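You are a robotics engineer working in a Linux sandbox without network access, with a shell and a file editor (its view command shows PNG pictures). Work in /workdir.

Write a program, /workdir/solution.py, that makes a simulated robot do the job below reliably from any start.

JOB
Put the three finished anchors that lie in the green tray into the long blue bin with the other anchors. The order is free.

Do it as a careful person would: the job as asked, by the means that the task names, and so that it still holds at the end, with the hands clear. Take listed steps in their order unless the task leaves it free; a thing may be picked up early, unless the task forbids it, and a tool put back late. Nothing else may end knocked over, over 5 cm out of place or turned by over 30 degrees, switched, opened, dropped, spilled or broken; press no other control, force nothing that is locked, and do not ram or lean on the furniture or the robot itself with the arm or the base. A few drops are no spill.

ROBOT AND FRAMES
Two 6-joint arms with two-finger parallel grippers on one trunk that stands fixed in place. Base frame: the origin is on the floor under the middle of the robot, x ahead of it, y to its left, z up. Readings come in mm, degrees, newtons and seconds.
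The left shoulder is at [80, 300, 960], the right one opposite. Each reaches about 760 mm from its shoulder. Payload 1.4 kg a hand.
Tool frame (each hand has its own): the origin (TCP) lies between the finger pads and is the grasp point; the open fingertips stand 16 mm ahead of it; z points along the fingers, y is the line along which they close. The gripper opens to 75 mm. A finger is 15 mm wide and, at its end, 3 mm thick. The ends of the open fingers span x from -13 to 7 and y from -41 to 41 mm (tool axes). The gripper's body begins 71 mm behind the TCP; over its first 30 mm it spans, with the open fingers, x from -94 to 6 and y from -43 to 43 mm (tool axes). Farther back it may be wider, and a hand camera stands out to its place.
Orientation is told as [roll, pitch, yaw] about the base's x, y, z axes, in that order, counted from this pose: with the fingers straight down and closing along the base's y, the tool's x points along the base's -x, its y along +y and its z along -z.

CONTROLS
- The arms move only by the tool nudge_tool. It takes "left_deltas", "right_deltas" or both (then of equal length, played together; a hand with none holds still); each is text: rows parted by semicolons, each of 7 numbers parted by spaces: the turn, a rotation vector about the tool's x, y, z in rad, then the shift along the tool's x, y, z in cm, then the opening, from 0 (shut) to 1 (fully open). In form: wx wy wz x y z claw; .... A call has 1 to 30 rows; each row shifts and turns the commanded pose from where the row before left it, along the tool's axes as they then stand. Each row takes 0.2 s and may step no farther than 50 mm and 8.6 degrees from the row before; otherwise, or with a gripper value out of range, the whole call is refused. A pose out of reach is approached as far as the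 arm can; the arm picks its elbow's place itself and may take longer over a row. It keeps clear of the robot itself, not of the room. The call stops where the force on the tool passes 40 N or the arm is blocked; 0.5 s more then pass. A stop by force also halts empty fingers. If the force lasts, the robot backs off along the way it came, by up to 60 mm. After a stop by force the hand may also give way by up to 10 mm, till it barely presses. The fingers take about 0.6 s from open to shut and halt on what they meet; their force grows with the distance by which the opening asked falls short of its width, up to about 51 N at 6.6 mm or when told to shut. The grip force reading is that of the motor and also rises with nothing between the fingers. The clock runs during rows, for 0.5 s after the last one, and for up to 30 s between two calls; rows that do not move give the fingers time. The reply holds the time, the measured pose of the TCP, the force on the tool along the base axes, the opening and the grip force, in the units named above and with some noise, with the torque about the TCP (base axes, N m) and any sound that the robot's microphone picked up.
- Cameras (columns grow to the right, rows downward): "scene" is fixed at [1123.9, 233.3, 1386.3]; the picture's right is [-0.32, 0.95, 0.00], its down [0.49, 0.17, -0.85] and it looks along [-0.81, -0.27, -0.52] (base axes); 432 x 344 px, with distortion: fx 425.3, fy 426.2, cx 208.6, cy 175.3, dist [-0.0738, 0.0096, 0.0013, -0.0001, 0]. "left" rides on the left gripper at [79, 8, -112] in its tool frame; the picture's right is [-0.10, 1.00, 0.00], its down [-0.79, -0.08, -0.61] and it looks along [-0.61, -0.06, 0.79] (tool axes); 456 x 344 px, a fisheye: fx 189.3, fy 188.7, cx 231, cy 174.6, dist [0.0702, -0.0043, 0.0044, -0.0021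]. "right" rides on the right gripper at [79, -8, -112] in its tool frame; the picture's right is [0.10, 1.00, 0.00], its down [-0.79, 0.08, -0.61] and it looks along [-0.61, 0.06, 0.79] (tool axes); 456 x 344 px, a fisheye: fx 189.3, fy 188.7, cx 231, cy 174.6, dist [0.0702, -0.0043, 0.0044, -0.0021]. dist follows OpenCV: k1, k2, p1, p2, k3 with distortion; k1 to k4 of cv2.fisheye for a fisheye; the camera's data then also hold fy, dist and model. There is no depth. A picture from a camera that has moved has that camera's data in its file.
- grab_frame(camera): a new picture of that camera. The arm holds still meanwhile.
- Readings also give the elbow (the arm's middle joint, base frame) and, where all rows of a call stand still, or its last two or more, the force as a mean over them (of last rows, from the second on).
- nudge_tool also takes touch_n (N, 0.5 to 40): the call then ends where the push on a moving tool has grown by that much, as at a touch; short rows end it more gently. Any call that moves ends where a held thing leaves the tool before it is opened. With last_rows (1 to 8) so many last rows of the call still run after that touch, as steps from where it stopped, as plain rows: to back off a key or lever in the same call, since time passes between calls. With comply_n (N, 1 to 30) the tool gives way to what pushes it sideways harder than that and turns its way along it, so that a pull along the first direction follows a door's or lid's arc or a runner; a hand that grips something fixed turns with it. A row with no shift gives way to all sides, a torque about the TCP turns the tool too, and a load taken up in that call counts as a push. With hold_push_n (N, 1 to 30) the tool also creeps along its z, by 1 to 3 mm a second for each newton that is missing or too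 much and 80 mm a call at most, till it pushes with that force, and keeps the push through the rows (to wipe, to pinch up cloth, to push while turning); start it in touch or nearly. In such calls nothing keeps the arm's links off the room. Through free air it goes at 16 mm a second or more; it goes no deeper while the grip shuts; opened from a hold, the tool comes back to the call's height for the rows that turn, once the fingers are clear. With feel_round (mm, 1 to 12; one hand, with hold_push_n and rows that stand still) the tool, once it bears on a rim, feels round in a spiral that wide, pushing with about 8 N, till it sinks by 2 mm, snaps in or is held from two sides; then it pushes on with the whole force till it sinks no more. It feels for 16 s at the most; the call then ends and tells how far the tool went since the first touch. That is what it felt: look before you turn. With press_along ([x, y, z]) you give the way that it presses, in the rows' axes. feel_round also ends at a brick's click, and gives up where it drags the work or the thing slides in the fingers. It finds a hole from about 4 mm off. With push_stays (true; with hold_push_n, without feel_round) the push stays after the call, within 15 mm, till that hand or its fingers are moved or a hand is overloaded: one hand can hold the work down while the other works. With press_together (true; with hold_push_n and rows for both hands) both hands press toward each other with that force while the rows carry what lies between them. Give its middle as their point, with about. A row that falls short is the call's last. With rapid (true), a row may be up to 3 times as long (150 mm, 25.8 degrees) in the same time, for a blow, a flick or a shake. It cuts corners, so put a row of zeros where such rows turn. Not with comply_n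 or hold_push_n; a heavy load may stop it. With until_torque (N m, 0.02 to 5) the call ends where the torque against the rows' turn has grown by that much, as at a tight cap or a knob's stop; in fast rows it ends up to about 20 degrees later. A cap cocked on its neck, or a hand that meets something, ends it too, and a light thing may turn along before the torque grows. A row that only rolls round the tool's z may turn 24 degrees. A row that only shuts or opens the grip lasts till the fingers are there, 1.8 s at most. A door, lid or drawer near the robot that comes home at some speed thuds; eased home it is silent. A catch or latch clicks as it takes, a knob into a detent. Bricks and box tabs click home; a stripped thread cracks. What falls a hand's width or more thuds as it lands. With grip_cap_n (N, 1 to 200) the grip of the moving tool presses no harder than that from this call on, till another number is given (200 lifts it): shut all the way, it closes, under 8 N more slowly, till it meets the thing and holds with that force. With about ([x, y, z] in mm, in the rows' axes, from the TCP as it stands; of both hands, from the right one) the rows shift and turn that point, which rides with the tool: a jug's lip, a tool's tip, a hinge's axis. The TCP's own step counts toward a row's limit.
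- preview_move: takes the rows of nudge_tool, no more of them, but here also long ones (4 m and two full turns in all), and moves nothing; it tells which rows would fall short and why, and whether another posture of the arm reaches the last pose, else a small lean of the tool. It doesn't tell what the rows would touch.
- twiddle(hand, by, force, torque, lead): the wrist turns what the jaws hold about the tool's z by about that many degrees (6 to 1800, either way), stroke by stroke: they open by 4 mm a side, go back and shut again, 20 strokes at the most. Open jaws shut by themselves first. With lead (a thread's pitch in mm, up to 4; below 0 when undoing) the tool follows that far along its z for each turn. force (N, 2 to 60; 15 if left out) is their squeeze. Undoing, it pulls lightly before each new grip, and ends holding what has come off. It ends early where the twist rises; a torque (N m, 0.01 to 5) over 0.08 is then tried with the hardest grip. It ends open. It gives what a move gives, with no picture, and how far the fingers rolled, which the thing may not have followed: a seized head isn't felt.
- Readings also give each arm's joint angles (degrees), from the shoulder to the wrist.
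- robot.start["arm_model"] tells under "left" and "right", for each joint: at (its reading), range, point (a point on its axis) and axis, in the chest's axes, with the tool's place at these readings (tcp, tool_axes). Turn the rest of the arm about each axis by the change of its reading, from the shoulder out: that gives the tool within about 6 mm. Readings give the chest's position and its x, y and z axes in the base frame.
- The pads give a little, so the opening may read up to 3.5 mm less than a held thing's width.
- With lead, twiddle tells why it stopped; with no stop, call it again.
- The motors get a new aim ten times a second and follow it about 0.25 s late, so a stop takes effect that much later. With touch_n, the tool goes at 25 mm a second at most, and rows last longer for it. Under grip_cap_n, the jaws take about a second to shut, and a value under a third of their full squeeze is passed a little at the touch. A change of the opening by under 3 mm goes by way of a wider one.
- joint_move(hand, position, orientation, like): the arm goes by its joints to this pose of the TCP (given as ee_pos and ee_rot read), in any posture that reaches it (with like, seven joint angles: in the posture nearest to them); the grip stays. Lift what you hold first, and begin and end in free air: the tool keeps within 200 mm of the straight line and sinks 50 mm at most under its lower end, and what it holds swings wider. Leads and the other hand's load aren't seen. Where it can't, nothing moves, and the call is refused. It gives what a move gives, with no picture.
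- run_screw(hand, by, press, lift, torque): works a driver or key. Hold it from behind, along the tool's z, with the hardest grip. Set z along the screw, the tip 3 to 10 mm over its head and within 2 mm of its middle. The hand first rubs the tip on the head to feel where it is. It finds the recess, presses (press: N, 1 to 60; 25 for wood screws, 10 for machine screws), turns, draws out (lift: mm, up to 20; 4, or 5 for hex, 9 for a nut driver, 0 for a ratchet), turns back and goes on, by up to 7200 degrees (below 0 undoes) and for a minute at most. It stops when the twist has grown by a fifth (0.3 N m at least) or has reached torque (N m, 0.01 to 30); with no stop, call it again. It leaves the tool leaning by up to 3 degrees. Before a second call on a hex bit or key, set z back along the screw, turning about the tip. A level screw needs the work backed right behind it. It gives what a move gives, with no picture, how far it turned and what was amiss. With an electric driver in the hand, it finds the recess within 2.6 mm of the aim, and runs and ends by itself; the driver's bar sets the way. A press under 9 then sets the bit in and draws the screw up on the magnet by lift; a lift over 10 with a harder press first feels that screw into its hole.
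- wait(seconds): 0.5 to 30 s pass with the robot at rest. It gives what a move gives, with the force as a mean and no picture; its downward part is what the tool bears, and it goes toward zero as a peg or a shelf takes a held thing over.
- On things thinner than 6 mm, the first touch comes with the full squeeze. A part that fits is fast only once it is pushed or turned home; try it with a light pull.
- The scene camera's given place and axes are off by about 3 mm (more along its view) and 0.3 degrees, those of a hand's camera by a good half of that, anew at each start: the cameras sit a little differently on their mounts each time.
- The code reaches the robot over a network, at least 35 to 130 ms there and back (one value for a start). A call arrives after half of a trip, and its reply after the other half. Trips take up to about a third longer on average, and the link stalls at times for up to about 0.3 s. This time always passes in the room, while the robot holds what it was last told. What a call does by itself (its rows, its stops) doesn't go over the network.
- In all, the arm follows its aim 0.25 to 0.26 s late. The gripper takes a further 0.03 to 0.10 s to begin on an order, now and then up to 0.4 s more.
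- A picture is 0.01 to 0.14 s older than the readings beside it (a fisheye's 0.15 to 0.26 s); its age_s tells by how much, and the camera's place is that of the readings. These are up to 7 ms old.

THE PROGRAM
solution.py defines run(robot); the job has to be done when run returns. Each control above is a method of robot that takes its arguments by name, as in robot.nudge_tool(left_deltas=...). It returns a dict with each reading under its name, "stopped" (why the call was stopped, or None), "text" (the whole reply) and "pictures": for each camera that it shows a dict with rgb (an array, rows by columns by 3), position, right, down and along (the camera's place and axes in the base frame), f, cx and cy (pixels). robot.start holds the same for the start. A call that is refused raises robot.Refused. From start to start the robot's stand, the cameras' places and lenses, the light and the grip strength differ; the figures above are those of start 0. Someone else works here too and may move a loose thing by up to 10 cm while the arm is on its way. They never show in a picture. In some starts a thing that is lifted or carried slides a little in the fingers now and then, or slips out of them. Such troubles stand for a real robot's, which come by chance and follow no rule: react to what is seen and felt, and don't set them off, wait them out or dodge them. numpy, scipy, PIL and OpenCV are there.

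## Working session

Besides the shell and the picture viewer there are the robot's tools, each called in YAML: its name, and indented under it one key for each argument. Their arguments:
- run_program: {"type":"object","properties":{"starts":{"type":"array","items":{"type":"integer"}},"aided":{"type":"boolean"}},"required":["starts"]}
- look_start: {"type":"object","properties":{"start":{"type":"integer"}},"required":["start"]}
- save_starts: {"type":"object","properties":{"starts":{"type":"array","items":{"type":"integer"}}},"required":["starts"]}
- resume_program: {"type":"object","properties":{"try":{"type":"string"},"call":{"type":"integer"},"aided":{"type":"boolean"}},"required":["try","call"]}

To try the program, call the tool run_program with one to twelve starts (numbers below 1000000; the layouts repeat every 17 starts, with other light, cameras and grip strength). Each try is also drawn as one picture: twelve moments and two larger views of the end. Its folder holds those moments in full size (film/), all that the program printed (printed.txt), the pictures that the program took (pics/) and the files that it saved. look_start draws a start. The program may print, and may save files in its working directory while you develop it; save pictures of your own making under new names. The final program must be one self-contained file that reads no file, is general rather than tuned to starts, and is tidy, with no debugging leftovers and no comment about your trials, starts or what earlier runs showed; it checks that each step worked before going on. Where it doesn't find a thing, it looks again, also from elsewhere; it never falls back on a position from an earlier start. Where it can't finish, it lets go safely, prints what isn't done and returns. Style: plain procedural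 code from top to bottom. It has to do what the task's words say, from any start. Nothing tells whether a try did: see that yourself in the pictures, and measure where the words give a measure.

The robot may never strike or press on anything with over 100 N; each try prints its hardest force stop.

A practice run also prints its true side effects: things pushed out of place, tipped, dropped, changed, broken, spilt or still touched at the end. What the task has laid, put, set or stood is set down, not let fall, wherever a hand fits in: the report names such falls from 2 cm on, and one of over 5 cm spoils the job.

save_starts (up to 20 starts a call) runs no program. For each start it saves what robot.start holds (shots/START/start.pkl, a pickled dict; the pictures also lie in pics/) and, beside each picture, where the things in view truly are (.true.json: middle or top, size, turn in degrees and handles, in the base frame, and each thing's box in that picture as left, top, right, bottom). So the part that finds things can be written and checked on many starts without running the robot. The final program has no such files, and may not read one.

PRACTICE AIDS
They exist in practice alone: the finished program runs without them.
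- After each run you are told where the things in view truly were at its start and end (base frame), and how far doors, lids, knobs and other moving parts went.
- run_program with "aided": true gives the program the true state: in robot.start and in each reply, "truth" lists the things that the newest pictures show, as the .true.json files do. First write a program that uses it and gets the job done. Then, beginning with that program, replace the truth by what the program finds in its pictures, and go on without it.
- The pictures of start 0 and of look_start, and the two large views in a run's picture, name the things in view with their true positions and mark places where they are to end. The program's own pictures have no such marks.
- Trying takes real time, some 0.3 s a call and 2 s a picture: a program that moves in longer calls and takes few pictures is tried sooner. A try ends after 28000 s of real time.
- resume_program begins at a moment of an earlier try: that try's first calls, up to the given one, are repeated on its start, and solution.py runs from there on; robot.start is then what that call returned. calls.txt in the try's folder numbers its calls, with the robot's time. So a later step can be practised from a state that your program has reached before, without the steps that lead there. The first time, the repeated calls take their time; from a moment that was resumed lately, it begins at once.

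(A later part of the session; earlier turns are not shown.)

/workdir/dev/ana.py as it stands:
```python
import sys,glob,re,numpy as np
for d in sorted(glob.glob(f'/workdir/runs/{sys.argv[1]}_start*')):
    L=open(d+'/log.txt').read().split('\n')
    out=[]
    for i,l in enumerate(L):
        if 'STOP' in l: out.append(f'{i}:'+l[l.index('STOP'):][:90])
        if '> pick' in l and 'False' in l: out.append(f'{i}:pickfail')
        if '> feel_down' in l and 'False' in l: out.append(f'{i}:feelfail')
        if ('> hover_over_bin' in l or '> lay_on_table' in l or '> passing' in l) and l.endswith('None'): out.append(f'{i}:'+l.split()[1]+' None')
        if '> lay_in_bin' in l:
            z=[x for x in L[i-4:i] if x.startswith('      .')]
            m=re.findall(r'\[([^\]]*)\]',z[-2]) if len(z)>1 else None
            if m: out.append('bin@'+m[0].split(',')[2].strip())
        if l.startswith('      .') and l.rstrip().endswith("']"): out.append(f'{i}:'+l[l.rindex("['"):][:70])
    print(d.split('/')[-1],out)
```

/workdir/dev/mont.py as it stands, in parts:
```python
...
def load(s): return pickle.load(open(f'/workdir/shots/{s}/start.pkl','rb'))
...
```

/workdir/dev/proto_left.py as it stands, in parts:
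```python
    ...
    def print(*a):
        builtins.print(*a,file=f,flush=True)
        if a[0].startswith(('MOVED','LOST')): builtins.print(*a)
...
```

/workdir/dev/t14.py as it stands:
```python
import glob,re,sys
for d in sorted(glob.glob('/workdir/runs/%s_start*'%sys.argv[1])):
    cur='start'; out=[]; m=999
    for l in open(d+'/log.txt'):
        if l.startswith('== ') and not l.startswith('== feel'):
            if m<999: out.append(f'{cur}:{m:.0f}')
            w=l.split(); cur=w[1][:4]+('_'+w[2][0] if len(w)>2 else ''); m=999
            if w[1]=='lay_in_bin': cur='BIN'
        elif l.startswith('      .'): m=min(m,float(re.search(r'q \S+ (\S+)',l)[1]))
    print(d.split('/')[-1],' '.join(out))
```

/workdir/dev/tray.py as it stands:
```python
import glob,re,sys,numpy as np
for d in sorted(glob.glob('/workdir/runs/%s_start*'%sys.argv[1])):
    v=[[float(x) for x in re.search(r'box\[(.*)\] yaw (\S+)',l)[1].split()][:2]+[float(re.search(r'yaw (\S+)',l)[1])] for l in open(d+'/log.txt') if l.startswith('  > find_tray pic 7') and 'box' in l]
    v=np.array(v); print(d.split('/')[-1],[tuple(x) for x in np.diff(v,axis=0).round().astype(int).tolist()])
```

run_program:
  starts: [100,101,102,103,104,105,106,107,108,109,110,111]

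```text
start 100: the program ran to its end; ended at 344 s after 315 calls; force stops 0; side effects: none; picture: runs/017_start100/film.png
truly, at the start (base frame, mm): finished anchor middle [513.0, 197.0, 763.0], turned -134.0 degrees; blue fabric bin top [574.0, -226.0, 754.0], turned -135.0 degrees; finished anchor middle [552.0, 156.0, 763.0], turned 45.0 degrees; finished anchor middle [590.0, 108.0, 763.0], turned 98.0 degrees; finished anchor middle [515.0, -228.0, 791.0], turned 95.0 degrees; finished anchor middle [469.0, -186.0, 781.0], turned 136.0 degrees; finished anchor middle [512.0, -230.0, 773.0], turned -120.0 degrees; finished anchor middle [487.0, -174.0, 791.0], turned 1.0 degrees; finished anchor middle [529.0, -201.0, 798.0], turned 166.0 degrees; finished anchor middle [553.0, -245.0, 793.0], turned 6.0 degrees; finished anchor middle [490.0, -184.0, 763.0], turned -131.0 degrees; finished anchor middle [563.0, -228.0, 806.0], turned -134.0 degrees; finished anchor middle [551.0, -246.0, 763.0], turned -122.0 degrees; finished anchor middle [549.0, -232.0, 774.0], turned -51.0 degrees; finished anchor middle [500.0, -157.0, 784.0], turned 60.0 degrees; finished anchor middle [563.0, -236.0, 784.0], turned -164.0 degrees
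truly, at the end (base frame, mm): finished anchor middle [510.0, -189.0, 798.0], turned -158.0 degrees; finished anchor middle [567.0, -207.0, 808.0], turned 28.0 degrees; finished anchor middle [579.0, -232.0, 815.0], turned -149.0 degrees; finished anchor middle [515.0, -229.0, 790.0], turned 106.0 degrees; finished anchor middle [469.0, -186.0, 781.0], turned 132.0 degrees; finished anchor middle [512.0, -230.0, 773.0], turned -120.0 degrees; finished anchor middle [485.0, -174.0, 790.0], turned 3.0 degrees; finished anchor middle [552.0, -244.0, 793.0], turned 3.0 degrees; finished anchor middle [589.0, -300.0, 797.0], turned -145.0 degrees; finished anchor middle [533.0, -201.0, 792.0], turned 162.0 degrees; finished anchor middle [562.0, -229.0, 806.0], turned -129.0 degrees; finished anchor middle [490.0, -184.0, 763.0], turned -132.0 degrees; finished anchor middle [549.0, -232.0, 774.0], turned -52.0 degrees; finished anchor middle [585.0, -293.0, 763.0], turned -123.0 degrees; finished anchor middle [563.0, -235.0, 784.0], turned -167.0 degrees; finished anchor middle [599.0, -270.0, 808.0], turned 53.0 degrees
Done: 3 anchors set down in the bin, 0 slipped into it.

start 101: the program ran to its end; ended at 328 s after 304 calls; force stops 0; side effects: none; picture: runs/017_start101/film.png
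truly, at the start (base frame, mm): finished anchor middle [513.0, 197.0, 763.0], turned -134.0 degrees; finished anchor middle [552.0, 156.0, 763.0], turned 45.0 degrees; finished anchor middle [590.0, 108.0, 763.0], turned 98.0 degrees; finished anchor middle [469.0, -186.0, 781.0], turned 136.0 degrees; finished anchor middle [515.0, -228.0, 791.0], turned 95.0 degrees; finished anchor middle [487.0, -174.0, 791.0], turned 1.0 degrees; finished anchor middle [529.0, -201.0, 798.0], turned 166.0 degrees; finished anchor middle [553.0, -245.0, 793.0], turned 6.0 degrees; finished anchor middle [563.0, -228.0, 806.0], turned -134.0 degrees; finished anchor middle [563.0, -236.0, 784.0], turned -164.0 degrees; blue fabric bin middle [574.0, -226.0, 806.0], turned -135.0 degrees; finished anchor middle [589.0, -299.0, 798.0], turned -146.0 degrees; finished anchor middle [525.0, -141.0, 805.0], turned 72.0 degrees; finished anchor middle [599.0, -269.0, 809.0], turned 52.0 degrees; finished anchor middle [599.0, -266.0, 788.0], turned -133.0 degrees; finished anchor middle [605.0, -250.0, 792.0], turned 92.0 degrees
truly, at the end (base frame, mm): finished anchor middle [515.0, -183.0, 808.0], turned -81.0 degrees; finished anchor middle [577.0, -238.0, 819.0], turned -130.0 degrees; finished anchor middle [568.0, -211.0, 809.0], turned 91.0 degrees; finished anchor middle [515.0, -228.0, 790.0], turned 98.0 degrees; finished anchor middle [468.0, -186.0, 781.0], turned 135.0 degrees; finished anchor middle [554.0, -235.0, 805.0], turned -113.0 degrees; finished anchor middle [484.0, -174.0, 789.0], turned 4.0 degrees; finished anchor middle [553.0, -244.0, 792.0], turned 6.0 degrees; finished anchor middle [589.0, -299.0, 798.0], turned -146.0 degrees; finished anchor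 middle [530.0, -201.0, 797.0], turned 167.0 degrees; finished anchor middle [599.0, -269.0, 808.0], turned 52.0 degrees; finished anchor middle [612.0, -301.0, 789.0], turned -2.0 degrees; blue fabric bin middle [574.0, -226.0, 806.0], turned -135.0 degrees; finished anchor middle [599.0, -266.0, 788.0], turned -133.0 degrees; finished anchor middle [605.0, -250.0, 792.0], turned 92.0 degrees; finished anchor middle [617.0, -290.0, 778.0], turned -9.0 degrees
Done: 3 anchors set down in the bin, 0 slipped into it.

start 102: the program ran to its end; ended at 332 s after 319 calls; force stops 0; side effects: none; picture: runs/017_start102/film.png
truly, at the start (base frame, mm): finished anchor middle [477.0, 232.0, 763.0], turned -134.0 degrees; blue fabric bin top [539.0, -191.0, 754.0], turned -135.0 degrees; finished anchor middle [517.0, 191.0, 763.0], turned 45.0 degrees; finished anchor middle [554.0, 143.0, 763.0], turned 98.0 degrees; finished anchor middle [479.0, -193.0, 791.0], turned 95.0 degrees; finished anchor middle [477.0, -195.0, 773.0], turned -120.0 degrees; finished anchor middle [518.0, -210.0, 793.0], turned 6.0 degrees; finished anchor middle [433.0, -151.0, 781.0], turned 136.0 degrees; finished anchor middle [553.0, -263.0, 798.0], turned -146.0 degrees; finished anchor middle [494.0, -166.0, 798.0], turned 166.0 degrees; finished anchor middle [528.0, -192.0, 806.0], turned -134.0 degrees; finished anchor middle [452.0, -138.0, 791.0], turned 1.0 degrees; finished anchor middle [528.0, -200.0, 784.0], turned -164.0 degrees; finished anchor middle [563.0, -234.0, 809.0], turned 52.0 degrees; blue fabric bin middle [539.0, -191.0, 806.0], turned -135.0 degrees; finished anchor middle [455.0, -149.0, 763.0], turned -131.0 degrees
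truly, at the end (base frame, mm): finished anchor middle [484.0, -172.0, 796.0], turned -52.0 degrees; blue fabric bin top [539.0, -191.0, 754.0], turned -135.0 degrees; finished anchor middle [548.0, -203.0, 819.0], turned -133.0 degrees; finished anchor middle [533.0, -172.0, 809.0], turned -170.0 degrees; finished anchor middle [480.0, -193.0, 790.0], turned 98.0 degrees; finished anchor middle [553.0, -265.0, 797.0], turned -145.0 degrees; finished anchor middle [517.0, -208.0, 793.0], turned 2.0 degrees; finished anchor middle [433.0, -151.0, 781.0], turned 132.0 degrees; finished anchor middle [549.0, -257.0, 763.0], turned -123.0 degrees; finished anchor middle [526.0, -192.0, 806.0], turned -138.0 degrees; finished anchor middle [577.0, -266.0, 789.0], turned -1.0 degrees; finished anchor middle [564.0, -235.0, 808.0], turned 53.0 degrees; finished anchor middle [450.0, -139.0, 790.0], turned 2.0 degrees; finished anchor middle [496.0, -164.0, 791.0], turned 166.0 degrees; finished anchor middle [528.0, -200.0, 783.0], turned -167.0 degrees; finished anchor middle [564.0, -231.0, 788.0], turned -134.0 degrees
Done: 3 anchors set down in the bin, 0 slipped into it.

start 103: the program ran to its end; ended at 340 s after 328 calls; force stops 0; side effects: none; picture: runs/017_start103/film.png
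truly, at the start (base frame, mm): finished anchor middle [442.0, 197.0, 763.0], turned -134.0 degrees; blue fabric bin top [503.0, -226.0, 754.0], turned -135.0 degrees; finished anchor middle [481.0, 156.0, 763.0], turned 45.0 degrees; finished anchor middle [519.0, 108.0, 763.0], turned 98.0 degrees; finished anchor middle [444.0, -228.0, 791.0], turned 95.0 degrees; finished anchor middle [482.0, -245.0, 793.0], turned 6.0 degrees; finished anchor middle [441.0, -230.0, 773.0], turned -120.0 degrees; finished anchor middle [493.0, -228.0, 806.0], turned -134.0 degrees; finished anchor middle [458.0, -201.0, 798.0], turned 166.0 degrees; finished anchor middle [398.0, -186.0, 781.0], turned 136.0 degrees; finished anchor middle [518.0, -299.0, 798.0], turned -146.0 degrees; finished anchor middle [492.0, -236.0, 784.0], turned -164.0 degrees; finished anchor middle [417.0, -174.0, 791.0], turned 1.0 degrees; finished anchor middle [528.0, -269.0, 809.0], turned 52.0 degrees; blue fabric bin middle [503.0, -226.0, 806.0], turned -135.0 degrees; finished anchor middle [478.0, -179.0, 806.0], turned 52.0 degrees
truly, at the end (base frame, mm): finished anchor middle [450.0, -193.0, 803.0], turned -41.0 degrees; finished anchor middle [513.0, -240.0, 819.0], turned 38.0 degrees; finished anchor middle [497.0, -208.0, 808.0], turned 57.0 degrees; finished anchor middle [442.0, -229.0, 791.0], turned 130.0 degrees; finished anchor middle [517.0, -300.0, 797.0], turned -144.0 degrees; finished anchor middle [441.0, -230.0, 773.0], turned -119.0 degrees; finished anchor middle [481.0, -243.0, 792.0], turned 3.0 degrees; finished anchor middle [397.0, -186.0, 781.0], turned 133.0 degrees; finished anchor middle [489.0, -228.0, 806.0], turned -136.0 degrees; finished anchor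 middle [528.0, -270.0, 808.0], turned 52.0 degrees; finished anchor middle [514.0, -293.0, 763.0], turned -123.0 degrees; finished anchor middle [542.0, -301.0, 789.0], turned -2.0 degrees; finished anchor middle [460.0, -199.0, 790.0], turned 177.0 degrees; finished anchor middle [413.0, -173.0, 789.0], turned 4.0 degrees; finished anchor middle [529.0, -267.0, 788.0], turned -134.0 degrees; blue fabric bin middle [503.0, -226.0, 806.0], turned -135.0 degrees
Done: 3 anchors set down in the bin, 0 slipped into it.

start 104: the program ran to its end; ended at 342 s after 314 calls; force stops 0; side effects: none; picture: runs/017_start104/film.png
truly, at the start (base frame, mm): finished anchor middle [513.0, 197.0, 763.0], turned -134.0 degrees; finished anchor middle [552.0, 156.0, 763.0], turned 45.0 degrees; finished anchor middle [590.0, 108.0, 763.0], turned 98.0 degrees; finished anchor middle [515.0, -228.0, 791.0], turned 95.0 degrees; finished anchor middle [469.0, -186.0, 781.0], turned 136.0 degrees; finished anchor middle [512.0, -230.0, 773.0], turned -120.0 degrees; finished anchor middle [487.0, -174.0, 791.0], turned 1.0 degrees; finished anchor middle [529.0, -201.0, 798.0], turned 166.0 degrees; finished anchor middle [553.0, -245.0, 793.0], turned 6.0 degrees; finished anchor middle [563.0, -228.0, 806.0], turned -134.0 degrees; finished anchor middle [500.0, -157.0, 784.0], turned 60.0 degrees; finished anchor middle [563.0, -236.0, 784.0], turned -164.0 degrees; finished anchor middle [549.0, -179.0, 806.0], turned 52.0 degrees; finished anchor middle [589.0, -299.0, 798.0], turned -146.0 degrees; blue fabric bin middle [574.0, -226.0, 806.0], turned -135.0 degrees; finished anchor middle [525.0, -141.0, 805.0], turned 72.0 degrees
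truly, at the end (base frame, mm): finished anchor middle [503.0, -167.0, 795.0], turned -76.0 degrees; finished anchor middle [581.0, -236.0, 819.0], turned -7.0 degrees; finished anchor middle [566.0, -206.0, 809.0], turned -159.0 degrees; finished anchor middle [515.0, -229.0, 790.0], turned 103.0 degrees; finished anchor middle [468.0, -186.0, 781.0], turned 133.0 degrees; finished anchor middle [512.0, -230.0, 773.0], turned -120.0 degrees; finished anchor middle [487.0, -175.0, 789.0], turned -6.0 degrees; finished anchor middle [553.0, -245.0, 793.0], turned 5.0 degrees; finished anchor middle [589.0, -299.0, 798.0], turned -146.0 degrees; finished anchor middle [530.0, -201.0, 796.0], turned 168.0 degrees; finished anchor middle [563.0, -227.0, 806.0], turned -136.0 degrees; finished anchor middle [599.0, -269.0, 808.0], turned 53.0 degrees; finished anchor middle [612.0, -301.0, 789.0], turned -2.0 degrees; blue fabric bin middle [574.0, -226.0, 806.0], turned -135.0 degrees; finished anchor middle [599.0, -266.0, 788.0], turned -133.0 degrees; finished anchor middle [605.0, -250.0, 792.0], turned 92.0 degrees
Done: 3 anchors set down in the bin, 0 slipped into it.

start 105: the program ran to its end; ended at 340 s after 321 calls; force stops 0; side effects: none; picture: runs/017_start105/film.png
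truly, at the start (base frame, mm): finished anchor middle [477.0, 232.0, 763.0], turned -134.0 degrees; finished anchor middle [517.0, 191.0, 763.0], turned 45.0 degrees; finished anchor middle [554.0, 143.0, 763.0], turned 98.0 degrees; finished anchor middle [479.0, -193.0, 791.0], turned 95.0 degrees; finished anchor middle [477.0, -195.0, 773.0], turned -120.0 degrees; finished anchor middle [518.0, -210.0, 793.0], turned 6.0 degrees; finished anchor middle [433.0, -151.0, 781.0], turned 136.0 degrees; finished anchor middle [553.0, -263.0, 798.0], turned -146.0 degrees; finished anchor middle [494.0, -166.0, 798.0], turned 166.0 degrees; finished anchor middle [528.0, -192.0, 806.0], turned -134.0 degrees; finished anchor middle [452.0, -138.0, 791.0], turned 1.0 degrees; finished anchor middle [528.0, -200.0, 784.0], turned -164.0 degrees; finished anchor middle [563.0, -234.0, 809.0], turned 52.0 degrees; blue fabric bin middle [539.0, -191.0, 806.0], turned -135.0 degrees; finished anchor middle [455.0, -149.0, 763.0], turned -131.0 degrees; finished anchor middle [577.0, -265.0, 789.0], turned -1.0 degrees
truly, at the end (base frame, mm): finished anchor middle [483.0, -173.0, 796.0], turned -69.0 degrees; finished anchor middle [540.0, -201.0, 813.0], turned -46.0 degrees; finished anchor middle [529.0, -170.0, 809.0], turned -156.0 degrees; finished anchor middle [479.0, -194.0, 791.0], turned 121.0 degrees; finished anchor middle [551.0, -261.0, 791.0], turned -142.0 degrees; finished anchor middle [516.0, -208.0, 793.0], turned 3.0 degrees; finished anchor middle [433.0, -151.0, 781.0], turned 133.0 degrees; finished anchor middle [561.0, -236.0, 804.0], turned 49.0 degrees; finished anchor middle [577.0, -266.0, 789.0], turned -1.0 degrees; finished anchor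 middle [522.0, -190.0, 804.0], turned -148.0 degrees; finished anchor middle [450.0, -139.0, 790.0], turned 2.0 degrees; finished anchor middle [495.0, -164.0, 791.0], turned 175.0 degrees; finished anchor middle [564.0, -231.0, 788.0], turned -134.0 degrees; finished anchor middle [455.0, -149.0, 763.0], turned -131.0 degrees; blue fabric bin middle [539.0, -191.0, 806.0], turned -135.0 degrees; finished anchor middle [607.0, -288.0, 786.0], turned 116.0 degrees
Done: 3 anchors set down in the bin, 0 slipped into it.

start 106: the program ran to its end; ended at 298 s after 309 calls; force stops 0; side effects: none; picture: runs/017_start106/film.png
truly, at the start (base frame, mm): finished anchor middle [442.0, 197.0, 763.0], turned -134.0 degrees; finished anchor middle [481.0, 156.0, 763.0], turned 45.0 degrees; finished anchor middle [519.0, 108.0, 763.0], turned 98.0 degrees; finished anchor middle [444.0, -228.0, 791.0], turned 95.0 degrees; finished anchor middle [482.0, -245.0, 793.0], turned 6.0 degrees; finished anchor middle [441.0, -230.0, 773.0], turned -120.0 degrees; finished anchor middle [493.0, -228.0, 806.0], turned -134.0 degrees; finished anchor middle [458.0, -201.0, 798.0], turned 166.0 degrees; finished anchor middle [398.0, -186.0, 781.0], turned 136.0 degrees; finished anchor middle [518.0, -299.0, 798.0], turned -146.0 degrees; finished anchor middle [492.0, -236.0, 784.0], turned -164.0 degrees; finished anchor middle [528.0, -269.0, 809.0], turned 52.0 degrees; finished anchor middle [417.0, -174.0, 791.0], turned 1.0 degrees; blue fabric bin middle [503.0, -226.0, 806.0], turned -135.0 degrees; finished anchor middle [478.0, -179.0, 806.0], turned 52.0 degrees; finished anchor middle [528.0, -266.0, 788.0], turned -133.0 degrees
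truly, at the end (base frame, mm): finished anchor middle [442.0, -210.0, 797.0], turned -135.0 degrees; finished anchor middle [520.0, -242.0, 820.0], turned 48.0 degrees; finished anchor middle [497.0, -208.0, 810.0], turned -149.0 degrees; finished anchor middle [443.0, -229.0, 791.0], turned 117.0 degrees; finished anchor middle [518.0, -299.0, 798.0], turned -146.0 degrees; finished anchor middle [482.0, -245.0, 793.0], turned 4.0 degrees; finished anchor middle [397.0, -186.0, 781.0], turned 134.0 degrees; finished anchor middle [528.0, -270.0, 808.0], turned 53.0 degrees; finished anchor middle [492.0, -227.0, 806.0], turned -136.0 degrees; finished anchor middle [458.0, -202.0, 795.0], turned 171.0 degrees; finished anchor middle [542.0, -301.0, 789.0], turned -2.0 degrees; finished anchor middle [414.0, -174.0, 789.0], turned 3.0 degrees; finished anchor middle [528.0, -266.0, 788.0], turned -133.0 degrees; blue fabric bin middle [504.0, -226.0, 806.0], turned -135.0 degrees; finished anchor middle [419.0, -184.0, 763.0], turned -131.0 degrees; finished anchor middle [571.0, -323.0, 786.0], turned 115.0 degrees
Done: 3 anchors set down in the bin, 0 slipped into it.

start 107: the program ran to its end; ended at 335 s after 312 calls; force stops 0; side effects: none; picture: runs/017_start107/film.png
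truly, at the start (base frame, mm): finished anchor middle [513.0, 197.0, 763.0], turned -134.0 degrees; finished anchor middle [552.0, 156.0, 763.0], turned 45.0 degrees; finished anchor middle [590.0, 108.0, 763.0], turned 98.0 degrees; finished anchor middle [515.0, -228.0, 791.0], turned 95.0 degrees; finished anchor middle [469.0, -186.0, 781.0], turned 136.0 degrees; finished anchor middle [512.0, -230.0, 773.0], turned -120.0 degrees; finished anchor middle [487.0, -174.0, 791.0], turned 1.0 degrees; finished anchor middle [529.0, -201.0, 798.0], turned 166.0 degrees; finished anchor middle [553.0, -245.0, 793.0], turned 6.0 degrees; finished anchor middle [490.0, -184.0, 763.0], turned -131.0 degrees; finished anchor middle [563.0, -228.0, 806.0], turned -134.0 degrees; finished anchor middle [500.0, -157.0, 784.0], turned 60.0 degrees; finished anchor middle [563.0, -236.0, 784.0], turned -164.0 degrees; finished anchor middle [549.0, -179.0, 806.0], turned 52.0 degrees; finished anchor middle [589.0, -299.0, 798.0], turned -146.0 degrees; blue fabric bin middle [574.0, -226.0, 806.0], turned -135.0 degrees
truly, at the end (base frame, mm): finished anchor middle [511.0, -211.0, 797.0], turned -154.0 degrees; finished anchor middle [583.0, -242.0, 817.0], turned -135.0 degrees; finished anchor middle [570.0, -210.0, 808.0], turned -125.0 degrees; finished anchor middle [514.0, -229.0, 790.0], turned 109.0 degrees; finished anchor middle [468.0, -186.0, 781.0], turned 135.0 degrees; finished anchor middle [552.0, -234.0, 805.0], turned 52.0 degrees; finished anchor middle [551.0, -244.0, 793.0], turned 5.0 degrees; finished anchor middle [485.0, -174.0, 789.0], turned 3.0 degrees; finished anchor middle [588.0, -300.0, 798.0], turned -144.0 degrees; finished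 anchor middle [529.0, -201.0, 797.0], turned 167.0 degrees; finished anchor middle [490.0, -184.0, 763.0], turned -131.0 degrees; finished anchor middle [563.0, -235.0, 783.0], turned -166.0 degrees; finished anchor middle [599.0, -270.0, 807.0], turned 45.0 degrees; finished anchor middle [612.0, -301.0, 789.0], turned -2.0 degrees; finished anchor middle [499.0, -157.0, 784.0], turned 58.0 degrees; blue fabric bin middle [574.0, -226.0, 806.0], turned -135.0 degrees
Done: 3 anchors set down in the bin, 0 slipped into it.

start 108: the program ran to its end; ended at 349 s after 320 calls; force stops 0; side effects: none; picture: runs/017_start108/film.png
truly, at the start (base frame, mm): finished anchor middle [477.0, 232.0, 763.0], turned -134.0 degrees; blue fabric bin top [539.0, -191.0, 754.0], turned -135.0 degrees; finished anchor middle [517.0, 191.0, 763.0], turned 45.0 degrees; finished anchor middle [554.0, 143.0, 763.0], turned 98.0 degrees; finished anchor middle [479.0, -193.0, 791.0], turned 95.0 degrees; finished anchor middle [477.0, -195.0, 773.0], turned -120.0 degrees; finished anchor middle [518.0, -210.0, 793.0], turned 6.0 degrees; finished anchor middle [433.0, -151.0, 781.0], turned 136.0 degrees; finished anchor middle [494.0, -166.0, 798.0], turned 166.0 degrees; finished anchor middle [553.0, -263.0, 798.0], turned -146.0 degrees; finished anchor middle [528.0, -192.0, 806.0], turned -134.0 degrees; finished anchor middle [452.0, -138.0, 791.0], turned 1.0 degrees; finished anchor middle [528.0, -200.0, 784.0], turned -164.0 degrees; finished anchor middle [563.0, -234.0, 809.0], turned 52.0 degrees; finished anchor middle [455.0, -149.0, 763.0], turned -131.0 degrees; blue fabric bin middle [539.0, -191.0, 806.0], turned -135.0 degrees
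truly, at the end (base frame, mm): finished anchor middle [486.0, -160.0, 803.0], turned 22.0 degrees; finished anchor middle [563.0, -197.0, 812.0], turned -41.0 degrees; finished anchor middle [528.0, -189.0, 805.0], turned 53.0 degrees; finished anchor middle [479.0, -193.0, 790.0], turned 101.0 degrees; finished anchor middle [553.0, -265.0, 797.0], turned -144.0 degrees; finished anchor middle [508.0, -195.0, 804.0], turned -110.0 degrees; finished anchor middle [516.0, -208.0, 793.0], turned 2.0 degrees; finished anchor middle [433.0, -151.0, 781.0], turned 130.0 degrees; finished anchor middle [577.0, -266.0, 789.0], turned -1.0 degrees; finished anchor middle [563.0, -236.0, 807.0], turned 55.0 degrees; finished anchor middle [450.0, -139.0, 790.0], turned 0.0 degrees; finished anchor middle [496.0, -164.0, 792.0], turned 167.0 degrees; finished anchor middle [527.0, -200.0, 783.0], turned -169.0 degrees; finished anchor middle [564.0, -232.0, 788.0], turned -134.0 degrees; finished anchor middle [455.0, -149.0, 763.0], turned -132.0 degrees; blue fabric bin middle [539.0, -191.0, 806.0], turned -135.0 degrees
Done: 3 anchors set down in the bin, 0 slipped into it.

start 109: the program ran to its end; ended at 321 s after 318 calls; force stops 0; side effects: none; picture: runs/017_start109/film.png
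truly, at the start (base frame, mm): finished anchor middle [442.0, 197.0, 763.0], turned -134.0 degrees; finished anchor middle [481.0, 156.0, 763.0], turned 45.0 degrees; finished anchor middle [519.0, 108.0, 763.0], turned 98.0 degrees; finished anchor middle [444.0, -228.0, 791.0], turned 95.0 degrees; finished anchor middle [482.0, -245.0, 793.0], turned 6.0 degrees; finished anchor middle [441.0, -230.0, 773.0], turned -120.0 degrees; finished anchor middle [493.0, -228.0, 806.0], turned -134.0 degrees; finished anchor middle [458.0, -201.0, 798.0], turned 166.0 degrees; finished anchor middle [398.0, -186.0, 781.0], turned 136.0 degrees; finished anchor middle [518.0, -299.0, 798.0], turned -146.0 degrees; finished anchor middle [492.0, -236.0, 784.0], turned -164.0 degrees; finished anchor middle [528.0, -269.0, 809.0], turned 52.0 degrees; finished anchor middle [417.0, -174.0, 791.0], turned 1.0 degrees; blue fabric bin middle [503.0, -226.0, 806.0], turned -135.0 degrees; finished anchor middle [478.0, -179.0, 806.0], turned 52.0 degrees; finished anchor middle [528.0, -266.0, 788.0], turned -133.0 degrees
truly, at the end (base frame, mm): finished anchor middle [446.0, -181.0, 806.0], turned -113.0 degrees; finished anchor middle [507.0, -239.0, 820.0], turned 12.0 degrees; finished anchor middle [497.0, -212.0, 811.0], turned -139.0 degrees; finished anchor middle [443.0, -229.0, 790.0], turned 120.0 degrees; finished anchor middle [518.0, -300.0, 797.0], turned -146.0 degrees; finished anchor middle [441.0, -230.0, 773.0], turned -120.0 degrees; finished anchor middle [482.0, -244.0, 793.0], turned 2.0 degrees; finished anchor middle [397.0, -186.0, 781.0], turned 137.0 degrees; finished anchor middle [492.0, -228.0, 806.0], turned -136.0 degrees; finished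 anchor middle [528.0, -270.0, 808.0], turned 54.0 degrees; finished anchor middle [542.0, -301.0, 789.0], turned -1.0 degrees; finished anchor middle [460.0, -200.0, 792.0], turned 171.0 degrees; finished anchor middle [411.0, -172.0, 787.0], turned 10.0 degrees; finished anchor middle [529.0, -267.0, 788.0], turned -133.0 degrees; blue fabric bin middle [504.0, -226.0, 806.0], turned -135.0 degrees; finished anchor middle [535.0, -250.0, 792.0], turned 93.0 degrees
Done: 3 anchors set down in the bin, 0 slipped into it.

start 110: the program ran to its end; ended at 342 s after 320 calls; force stops 0; side effects: none; picture: runs/017_start110/film.png
truly, at the start (base frame, mm): finished anchor middle [513.0, 197.0, 763.0], turned -134.0 degrees; blue fabric bin top [574.0, -226.0, 754.0], turned -135.0 degrees; finished anchor middle [552.0, 156.0, 763.0], turned 45.0 degrees; finished anchor middle [590.0, 108.0, 763.0], turned 98.0 degrees; finished anchor middle [469.0, -186.0, 781.0], turned 136.0 degrees; finished anchor middle [515.0, -228.0, 791.0], turned 95.0 degrees; finished anchor middle [512.0, -230.0, 773.0], turned -120.0 degrees; finished anchor middle [487.0, -174.0, 791.0], turned 1.0 degrees; finished anchor middle [529.0, -201.0, 798.0], turned 166.0 degrees; finished anchor middle [553.0, -245.0, 793.0], turned 6.0 degrees; finished anchor middle [490.0, -184.0, 763.0], turned -131.0 degrees; finished anchor middle [563.0, -228.0, 806.0], turned -134.0 degrees; finished anchor middle [500.0, -157.0, 784.0], turned 60.0 degrees; finished anchor middle [563.0, -236.0, 784.0], turned -164.0 degrees; finished anchor middle [549.0, -179.0, 806.0], turned 52.0 degrees; finished anchor middle [489.0, -139.0, 777.0], turned -48.0 degrees
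truly, at the end (base frame, mm): finished anchor middle [518.0, -210.0, 796.0], turned -74.0 degrees; finished anchor middle [586.0, -241.0, 819.0], turned -143.0 degrees; finished anchor middle [576.0, -212.0, 808.0], turned -125.0 degrees; finished anchor middle [514.0, -229.0, 790.0], turned 103.0 degrees; finished anchor middle [468.0, -186.0, 781.0], turned 136.0 degrees; finished anchor middle [512.0, -230.0, 773.0], turned -120.0 degrees; finished anchor middle [486.0, -174.0, 790.0], turned 1.0 degrees; finished anchor middle [552.0, -244.0, 793.0], turned 4.0 degrees; finished anchor middle [588.0, -300.0, 797.0], turned -144.0 degrees; finished anchor middle [558.0, -228.0, 805.0], turned -142.0 degrees; finished anchor middle [532.0, -200.0, 793.0], turned 164.0 degrees; finished anchor middle [585.0, -293.0, 763.0], turned -123.0 degrees; finished anchor middle [599.0, -271.0, 807.0], turned 54.0 degrees; finished anchor middle [613.0, -301.0, 789.0], turned -2.0 degrees; finished anchor middle [498.0, -157.0, 783.0], turned 54.0 degrees; blue fabric bin middle [574.0, -226.0, 806.0], turned -135.0 degrees
Done: 3 anchors set down in the bin, 0 slipped into it.

start 111: the program ran to its end; ended at 335 s after 312 calls; force stops 0; side effects: none; picture: runs/017_start111/film.png
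truly, at the start (base frame, mm): finished anchor middle [477.0, 232.0, 763.0], turned -134.0 degrees; finished anchor middle [517.0, 191.0, 763.0], turned 45.0 degrees; finished anchor middle [554.0, 143.0, 763.0], turned 98.0 degrees; finished anchor middle [479.0, -193.0, 791.0], turned 95.0 degrees; finished anchor middle [477.0, -195.0, 773.0], turned -120.0 degrees; finished anchor middle [518.0, -210.0, 793.0], turned 6.0 degrees; finished anchor middle [433.0, -151.0, 781.0], turned 136.0 degrees; finished anchor middle [553.0, -263.0, 798.0], turned -146.0 degrees; finished anchor middle [494.0, -166.0, 798.0], turned 166.0 degrees; finished anchor middle [528.0, -192.0, 806.0], turned -134.0 degrees; finished anchor middle [452.0, -138.0, 791.0], turned 1.0 degrees; finished anchor middle [528.0, -200.0, 784.0], turned -164.0 degrees; finished anchor middle [563.0, -234.0, 809.0], turned 52.0 degrees; blue fabric bin middle [539.0, -191.0, 806.0], turned -135.0 degrees; finished anchor middle [455.0, -149.0, 763.0], turned -131.0 degrees; finished anchor middle [564.0, -231.0, 788.0], turned -133.0 degrees
truly, at the end (base frame, mm): finished anchor middle [483.0, -143.0, 806.0], turned -120.0 degrees; finished anchor middle [548.0, -203.0, 820.0], turned -90.0 degrees; finished anchor middle [535.0, -172.0, 811.0], turned -179.0 degrees; finished anchor middle [478.0, -194.0, 791.0], turned 129.0 degrees; finished anchor middle [553.0, -264.0, 797.0], turned -145.0 degrees; finished anchor middle [477.0, -195.0, 773.0], turned -120.0 degrees; finished anchor middle [517.0, -209.0, 793.0], turned 3.0 degrees; finished anchor middle [433.0, -150.0, 781.0], turned 134.0 degrees; finished anchor middle [577.0, -266.0, 789.0], turned -1.0 degrees; finished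 anchor middle [563.0, -234.0, 808.0], turned 53.0 degrees; finished anchor middle [529.0, -191.0, 805.0], turned -131.0 degrees; finished anchor middle [496.0, -165.0, 791.0], turned 173.0 degrees; finished anchor middle [448.0, -138.0, 788.0], turned 6.0 degrees; finished anchor middle [564.0, -231.0, 788.0], turned -134.0 degrees; blue fabric bin middle [539.0, -191.0, 806.0], turned -135.0 degrees; finished anchor middle [607.0, -288.0, 786.0], turned 115.0 degrees
Done: 3 anchors set down in the bin, 0 slipped into it.
```

```bash
cd /workdir/dev && python ana.py 017; python t14.py 017 | tail -13; python tray.py 017 | tail -13; python - <<'E'
import json,glob
f=sorted(glob.glob('/workdir/shots/0/pics/*scene*.true.json'))[0]
T=json.load(open(f))
T=T if isinstance(T,list) else T.get('things',T)
for t in T[:22]: print({k:v for k,v in t.items() if k!='box'})
E
cat t15.py
```

```text
017_start100 ['bin@830.4', 'bin@899.9', 'bin@898.3']
017_start101 ['bin@896.9', 'bin@899.2', 'bin@896.3']
017_start102 ['bin@899.0', 'bin@900.3', 'bin@900.5']
017_start103 ['bin@819.6', 'bin@901.3', 'bin@900.6']
017_start104 ['bin@898.9', 'bin@901.0', 'bin@895.7']
017_start105 ['bin@898.2', 'bin@903.2', 'bin@902.0']
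017_start106 ['bin@895.7', 'bin@896.9', 'bin@896.2']
017_start107 ['bin@899.6', 'bin@899.7', 'bin@899.2']
017_start108 ['bin@893.7', 'bin@888.6', 'bin@891.8']
017_start109 ['bin@901.9', 'bin@832.0', 'bin@899.4']
017_start110 ['bin@894.4', 'bin@893.2', 'bin@895.2']
017_start111 ['bin@895.8', 'bin@898.1', 'bin@898.7']
017_start100 start:68 pick_l:58 lay__l:68 pick_r:60 BIN:45 pick_l:47 lay__l:80 pick_r:60 BIN:50 pick_l:46 lay__l:93 pick_r:62 BIN:49
017_start101 start:107 pick_l:56 lay__l:56 pick_r:63 BIN:52 pick_l:44 lay__l:84 pick_r:62 BIN:47 pick_l:46 lay__l:73 pick_r:58 BIN:48
017_start102 start:107 pick_l:74 lay__l:72 pick_r:60 BIN:50 pick_l:52 lay__l:79 pick_r:61 BIN:49 pick_l:48 lay__l:68 pick_r:60 BIN:49
017_start103 start:107 pick_l:85 lay__l:84 pick_r:53 BIN:52 pick_l:47 lay__l:85 pick_r:54 BIN:52 pick_l:66 lay__l:84 pick_r:52 BIN:50
017_start104 start:107 pick_l:53 lay__l:56 pick_r:57 BIN:50 pick_l:45 lay__l:82 pick_r:58 BIN:50 pick_l:47 lay__l:71 pick_r:59 BIN:48
017_start105 start:107 pick_l:78 lay__l:74 pick_r:62 BIN:57 pick_l:45 lay__l:84 pick_r:60 BIN:45 pick_l:55 lay__l:71 pick_r:58 BIN:55
017_start106 start:107 pick_l:86 lay__l:72 pick_r:65 BIN:65 pick_l:46 lay__l:70 pick_r:64 BIN:64 pick_l:68 lay__l:70 pick_r:62 BIN:60
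017_start107 start:107 pick_l:57 lay__l:57 pick_r:60 BIN:63 pick_l:44 lay__l:83 pick_r:56 BIN:51 pick_l:47 lay__l:70 pick_r:55 BIN:49
017_start108 start:107 pick_l:78 lay__l:75 pick_r:61 BIN:58 pick_l:49 lay__l:84 pick_r:59 BIN:48 pick_l:55 lay__l:72 pick_r:58 BIN:56
017_start109 start:107 pick_l:84 lay__l:69 pick_r:69 BIN:59 pick_l:47 lay__l:67 pick_r:63 BIN:55 pick_l:64 lay__l:65 pick_r:62 BIN:55
017_start110 start:106 pick_l:62 lay__l:75 pick_r:55 BIN:45 pick_l:48 lay__l:96 pick_r:52 BIN:47 pick_l:46 lay__l:87 pick_r:53 BIN:48
017_start111 start:107 pick_l:73 lay__l:70 pick_r:62 BIN:54 pick_l:50 lay__l:81 pick_r:59 BIN:53 pick_l:48 lay__l:68 pick_r:58 BIN:53
017_start100 [(0, 0, 0), (0, 0, 0), (0, 2, 0)]
017_start101 [(0, 0, 0), (0, 0, 0), (-1, 1, 0)]
017_start102 [(0, 0, 0), (0, 0, 0), (0, 0, 0)]
017_start103 [(1, 1, 0), (0, 0, -1), (2, -1, 1)]
017_start104 [(0, 0, 0), (2, -5, 0), (0, 0, 0)]
017_start105 [(0, 0, 0), (1, 0, 0), (5, -5, 1)]
017_start106 [(0, -1, 1), (0, 0, -1), (0, 0, 0)]
017_start107 [(0, 0, 0), (1, -1, 0), (0, 0, 0)]
017_start108 [(0, 0, 1), (0, 0, -1), (1, -1, 0)]
017_start109 [(0, 0, 0), (0, 0, 0), (0, 0, 0)]
017_start110 [(0, 0, 0), (1, -1, 0), (1, -1, 0)]
017_start111 [(1, 1, 0), (0, 0, 0), (0, 0, 0)]
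{'name': 'finished anchor', 'centre': [477.0, 232.0, 763.0], 'size': [21.0, 21.0, 75.0], 'yaw': -134.0, 'tilt': 87, 'foot_top_z': [748.0, 778.0]}
{'name': 'finished anchor', 'centre': [517.0, 191.0, 763.0], 'size': [21.0, 21.0, 75.0], 'yaw': 45.0, 'tilt': 86, 'foot_top_z': [750.0, 776.0]}
{'name': 'finished anchor', 'centre': [554.0, 143.0, 763.0], 'size': [21.0, 21.0, 75.0], 'yaw': 98.0, 'tilt': 87, 'foot_top_z': [748.0, 778.0]}
{'name': 'finished anchor', 'centre': [479.0, -193.0, 791.0], 'size': [21.0, 21.0, 75.0], 'yaw': 95.0, 'tilt': 76, 'foot_top_z': [769.0, 813.0]}
{'name': 'finished anchor', 'centre': [518.0, -210.0, 793.0], 'size': [21.0, 21.0, 75.0], 'yaw': 6.0, 'tilt': 100, 'foot_top_z': [772.0, 813.0]}
{'name': 'finished anchor', 'centre': [433.0, -151.0, 781.0], 'size': [21.0, 21.0, 75.0], 'yaw': 136.0, 'tilt': 51, 'foot_top_z': [749.0, 814.0]}
{'name': 'finished anchor', 'centre': [553.0, -263.0, 798.0], 'size': [21.0, 21.0, 75.0], 'yaw': -146.0, 'tilt': 106, 'foot_top_z': [777.0, 819.0]}
{'name': 'finished anchor', 'centre': [528.0, -192.0, 806.0], 'size': [21.0, 21.0, 75.0], 'yaw': -134.0, 'tilt': 92, 'foot_top_z': [790.0, 822.0]}
{'name': 'finished anchor', 'centre': [452.0, -138.0, 791.0], 'size': [21.0, 21.0, 75.0], 'yaw': 1.0, 'tilt': 123, 'foot_top_z': [761.0, 820.0]}
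{'name': 'finished anchor', 'centre': [563.0, -234.0, 809.0], 'size': [21.0, 21.0, 75.0], 'yaw': 52.0, 'tilt': 77, 'foot_top_z': [786.0, 831.0]}
{'name': 'blue fabric bin', 'centre': [539.0, -191.0, 806.0], 'size': [119.0, 277.0, 112.0], 'yaw': -135.0, 'tilt': 0, 'foot_top_z': [750.0, 862.0]}
{'name': 'finished anchor', 'centre': [564.0, -231.0, 788.0], 'size': [21.0, 21.0, 75.0], 'yaw': -133.0, 'tilt': 140, 'foot_top_z': [751.0, 825.0]}
{'name': 'green checking tray', 'centre': [516.0, 191.0, 758.0], 'size': [160.0, 260.0, 16.0], 'yaw': -135.0, 'tilt': 0, 'foot_top_z': [750.0, 766.0]}
{'name': 'finished anchor', 'centre': [514.0, -144.0, 806.0], 'size': [21.0, 21.0, 75.0], 'yaw': 52.0, 'tilt': 85, 'foot_top_z': [790.0, 822.0]}
{'name': 'finished anchor', 'centre': [606.0, -288.0, 786.0], 'size': [21.0, 21.0, 75.0], 'yaw': 115.0, 'tilt': 96, 'foot_top_z': [768.0, 803.0]}
{'name': 'finished anchor', 'centre': [489.0, -106.0, 805.0], 'size': [21.0, 21.0, 75.0], 'yaw': 72.0, 'tilt': 99, 'foot_top_z': [786.0, 825.0]}
import pickle,sys,time,numpy as np
exec(open('part1.py').read()+open('part2.py').read()+open('part3.py').read()+open('part4.py').read())
np.set_printoptions(suppress=True,precision=1,linewidth=200)
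JOINT_MARGINS[3]=43
s=pickle.load(open('/workdir/shots/5/start.pkl','rb'))
job=SimpleNamespace(robot=SimpleNamespace(start=s),reading=s,level={'left':750,'right':750},table=750,stowed=0)
for name,d in (('A',(0,0)),('B',(-35,-35)),('C',(35,-35))):
    d=np.array([*d,0.])
    job.bin=SimpleNamespace(centre=np.array([539,-191,859.])+d,axes=turn([0,0,-45]))
    for c,y in (((477,232),-43),((517,191),43),((554,143),20)):
        a=SimpleNamespace(centre=np.array([*c,761.])+d,yaw=y); t=time.time()
        print(name,a.centre,grasp_posture(job,'left',a),'%.1fs'%(time.time()-t))
    for along in (-75,-55,-35,-15,5,20):
        ok=[(l,r) for l in (0,10,20,30) for r in (0,10,15,20,-10) if clears_bin(job,job.bin.centre+along*job.bin.axes[:,0]-45*UP,(-45,l,r)) and all(reaches(job,'right',job.bin.centre+along*job.bin.axes[:,0]+z*UP,(-45,l,r)) for z in (-45,48))]
        print('   bin',along,ok)
```

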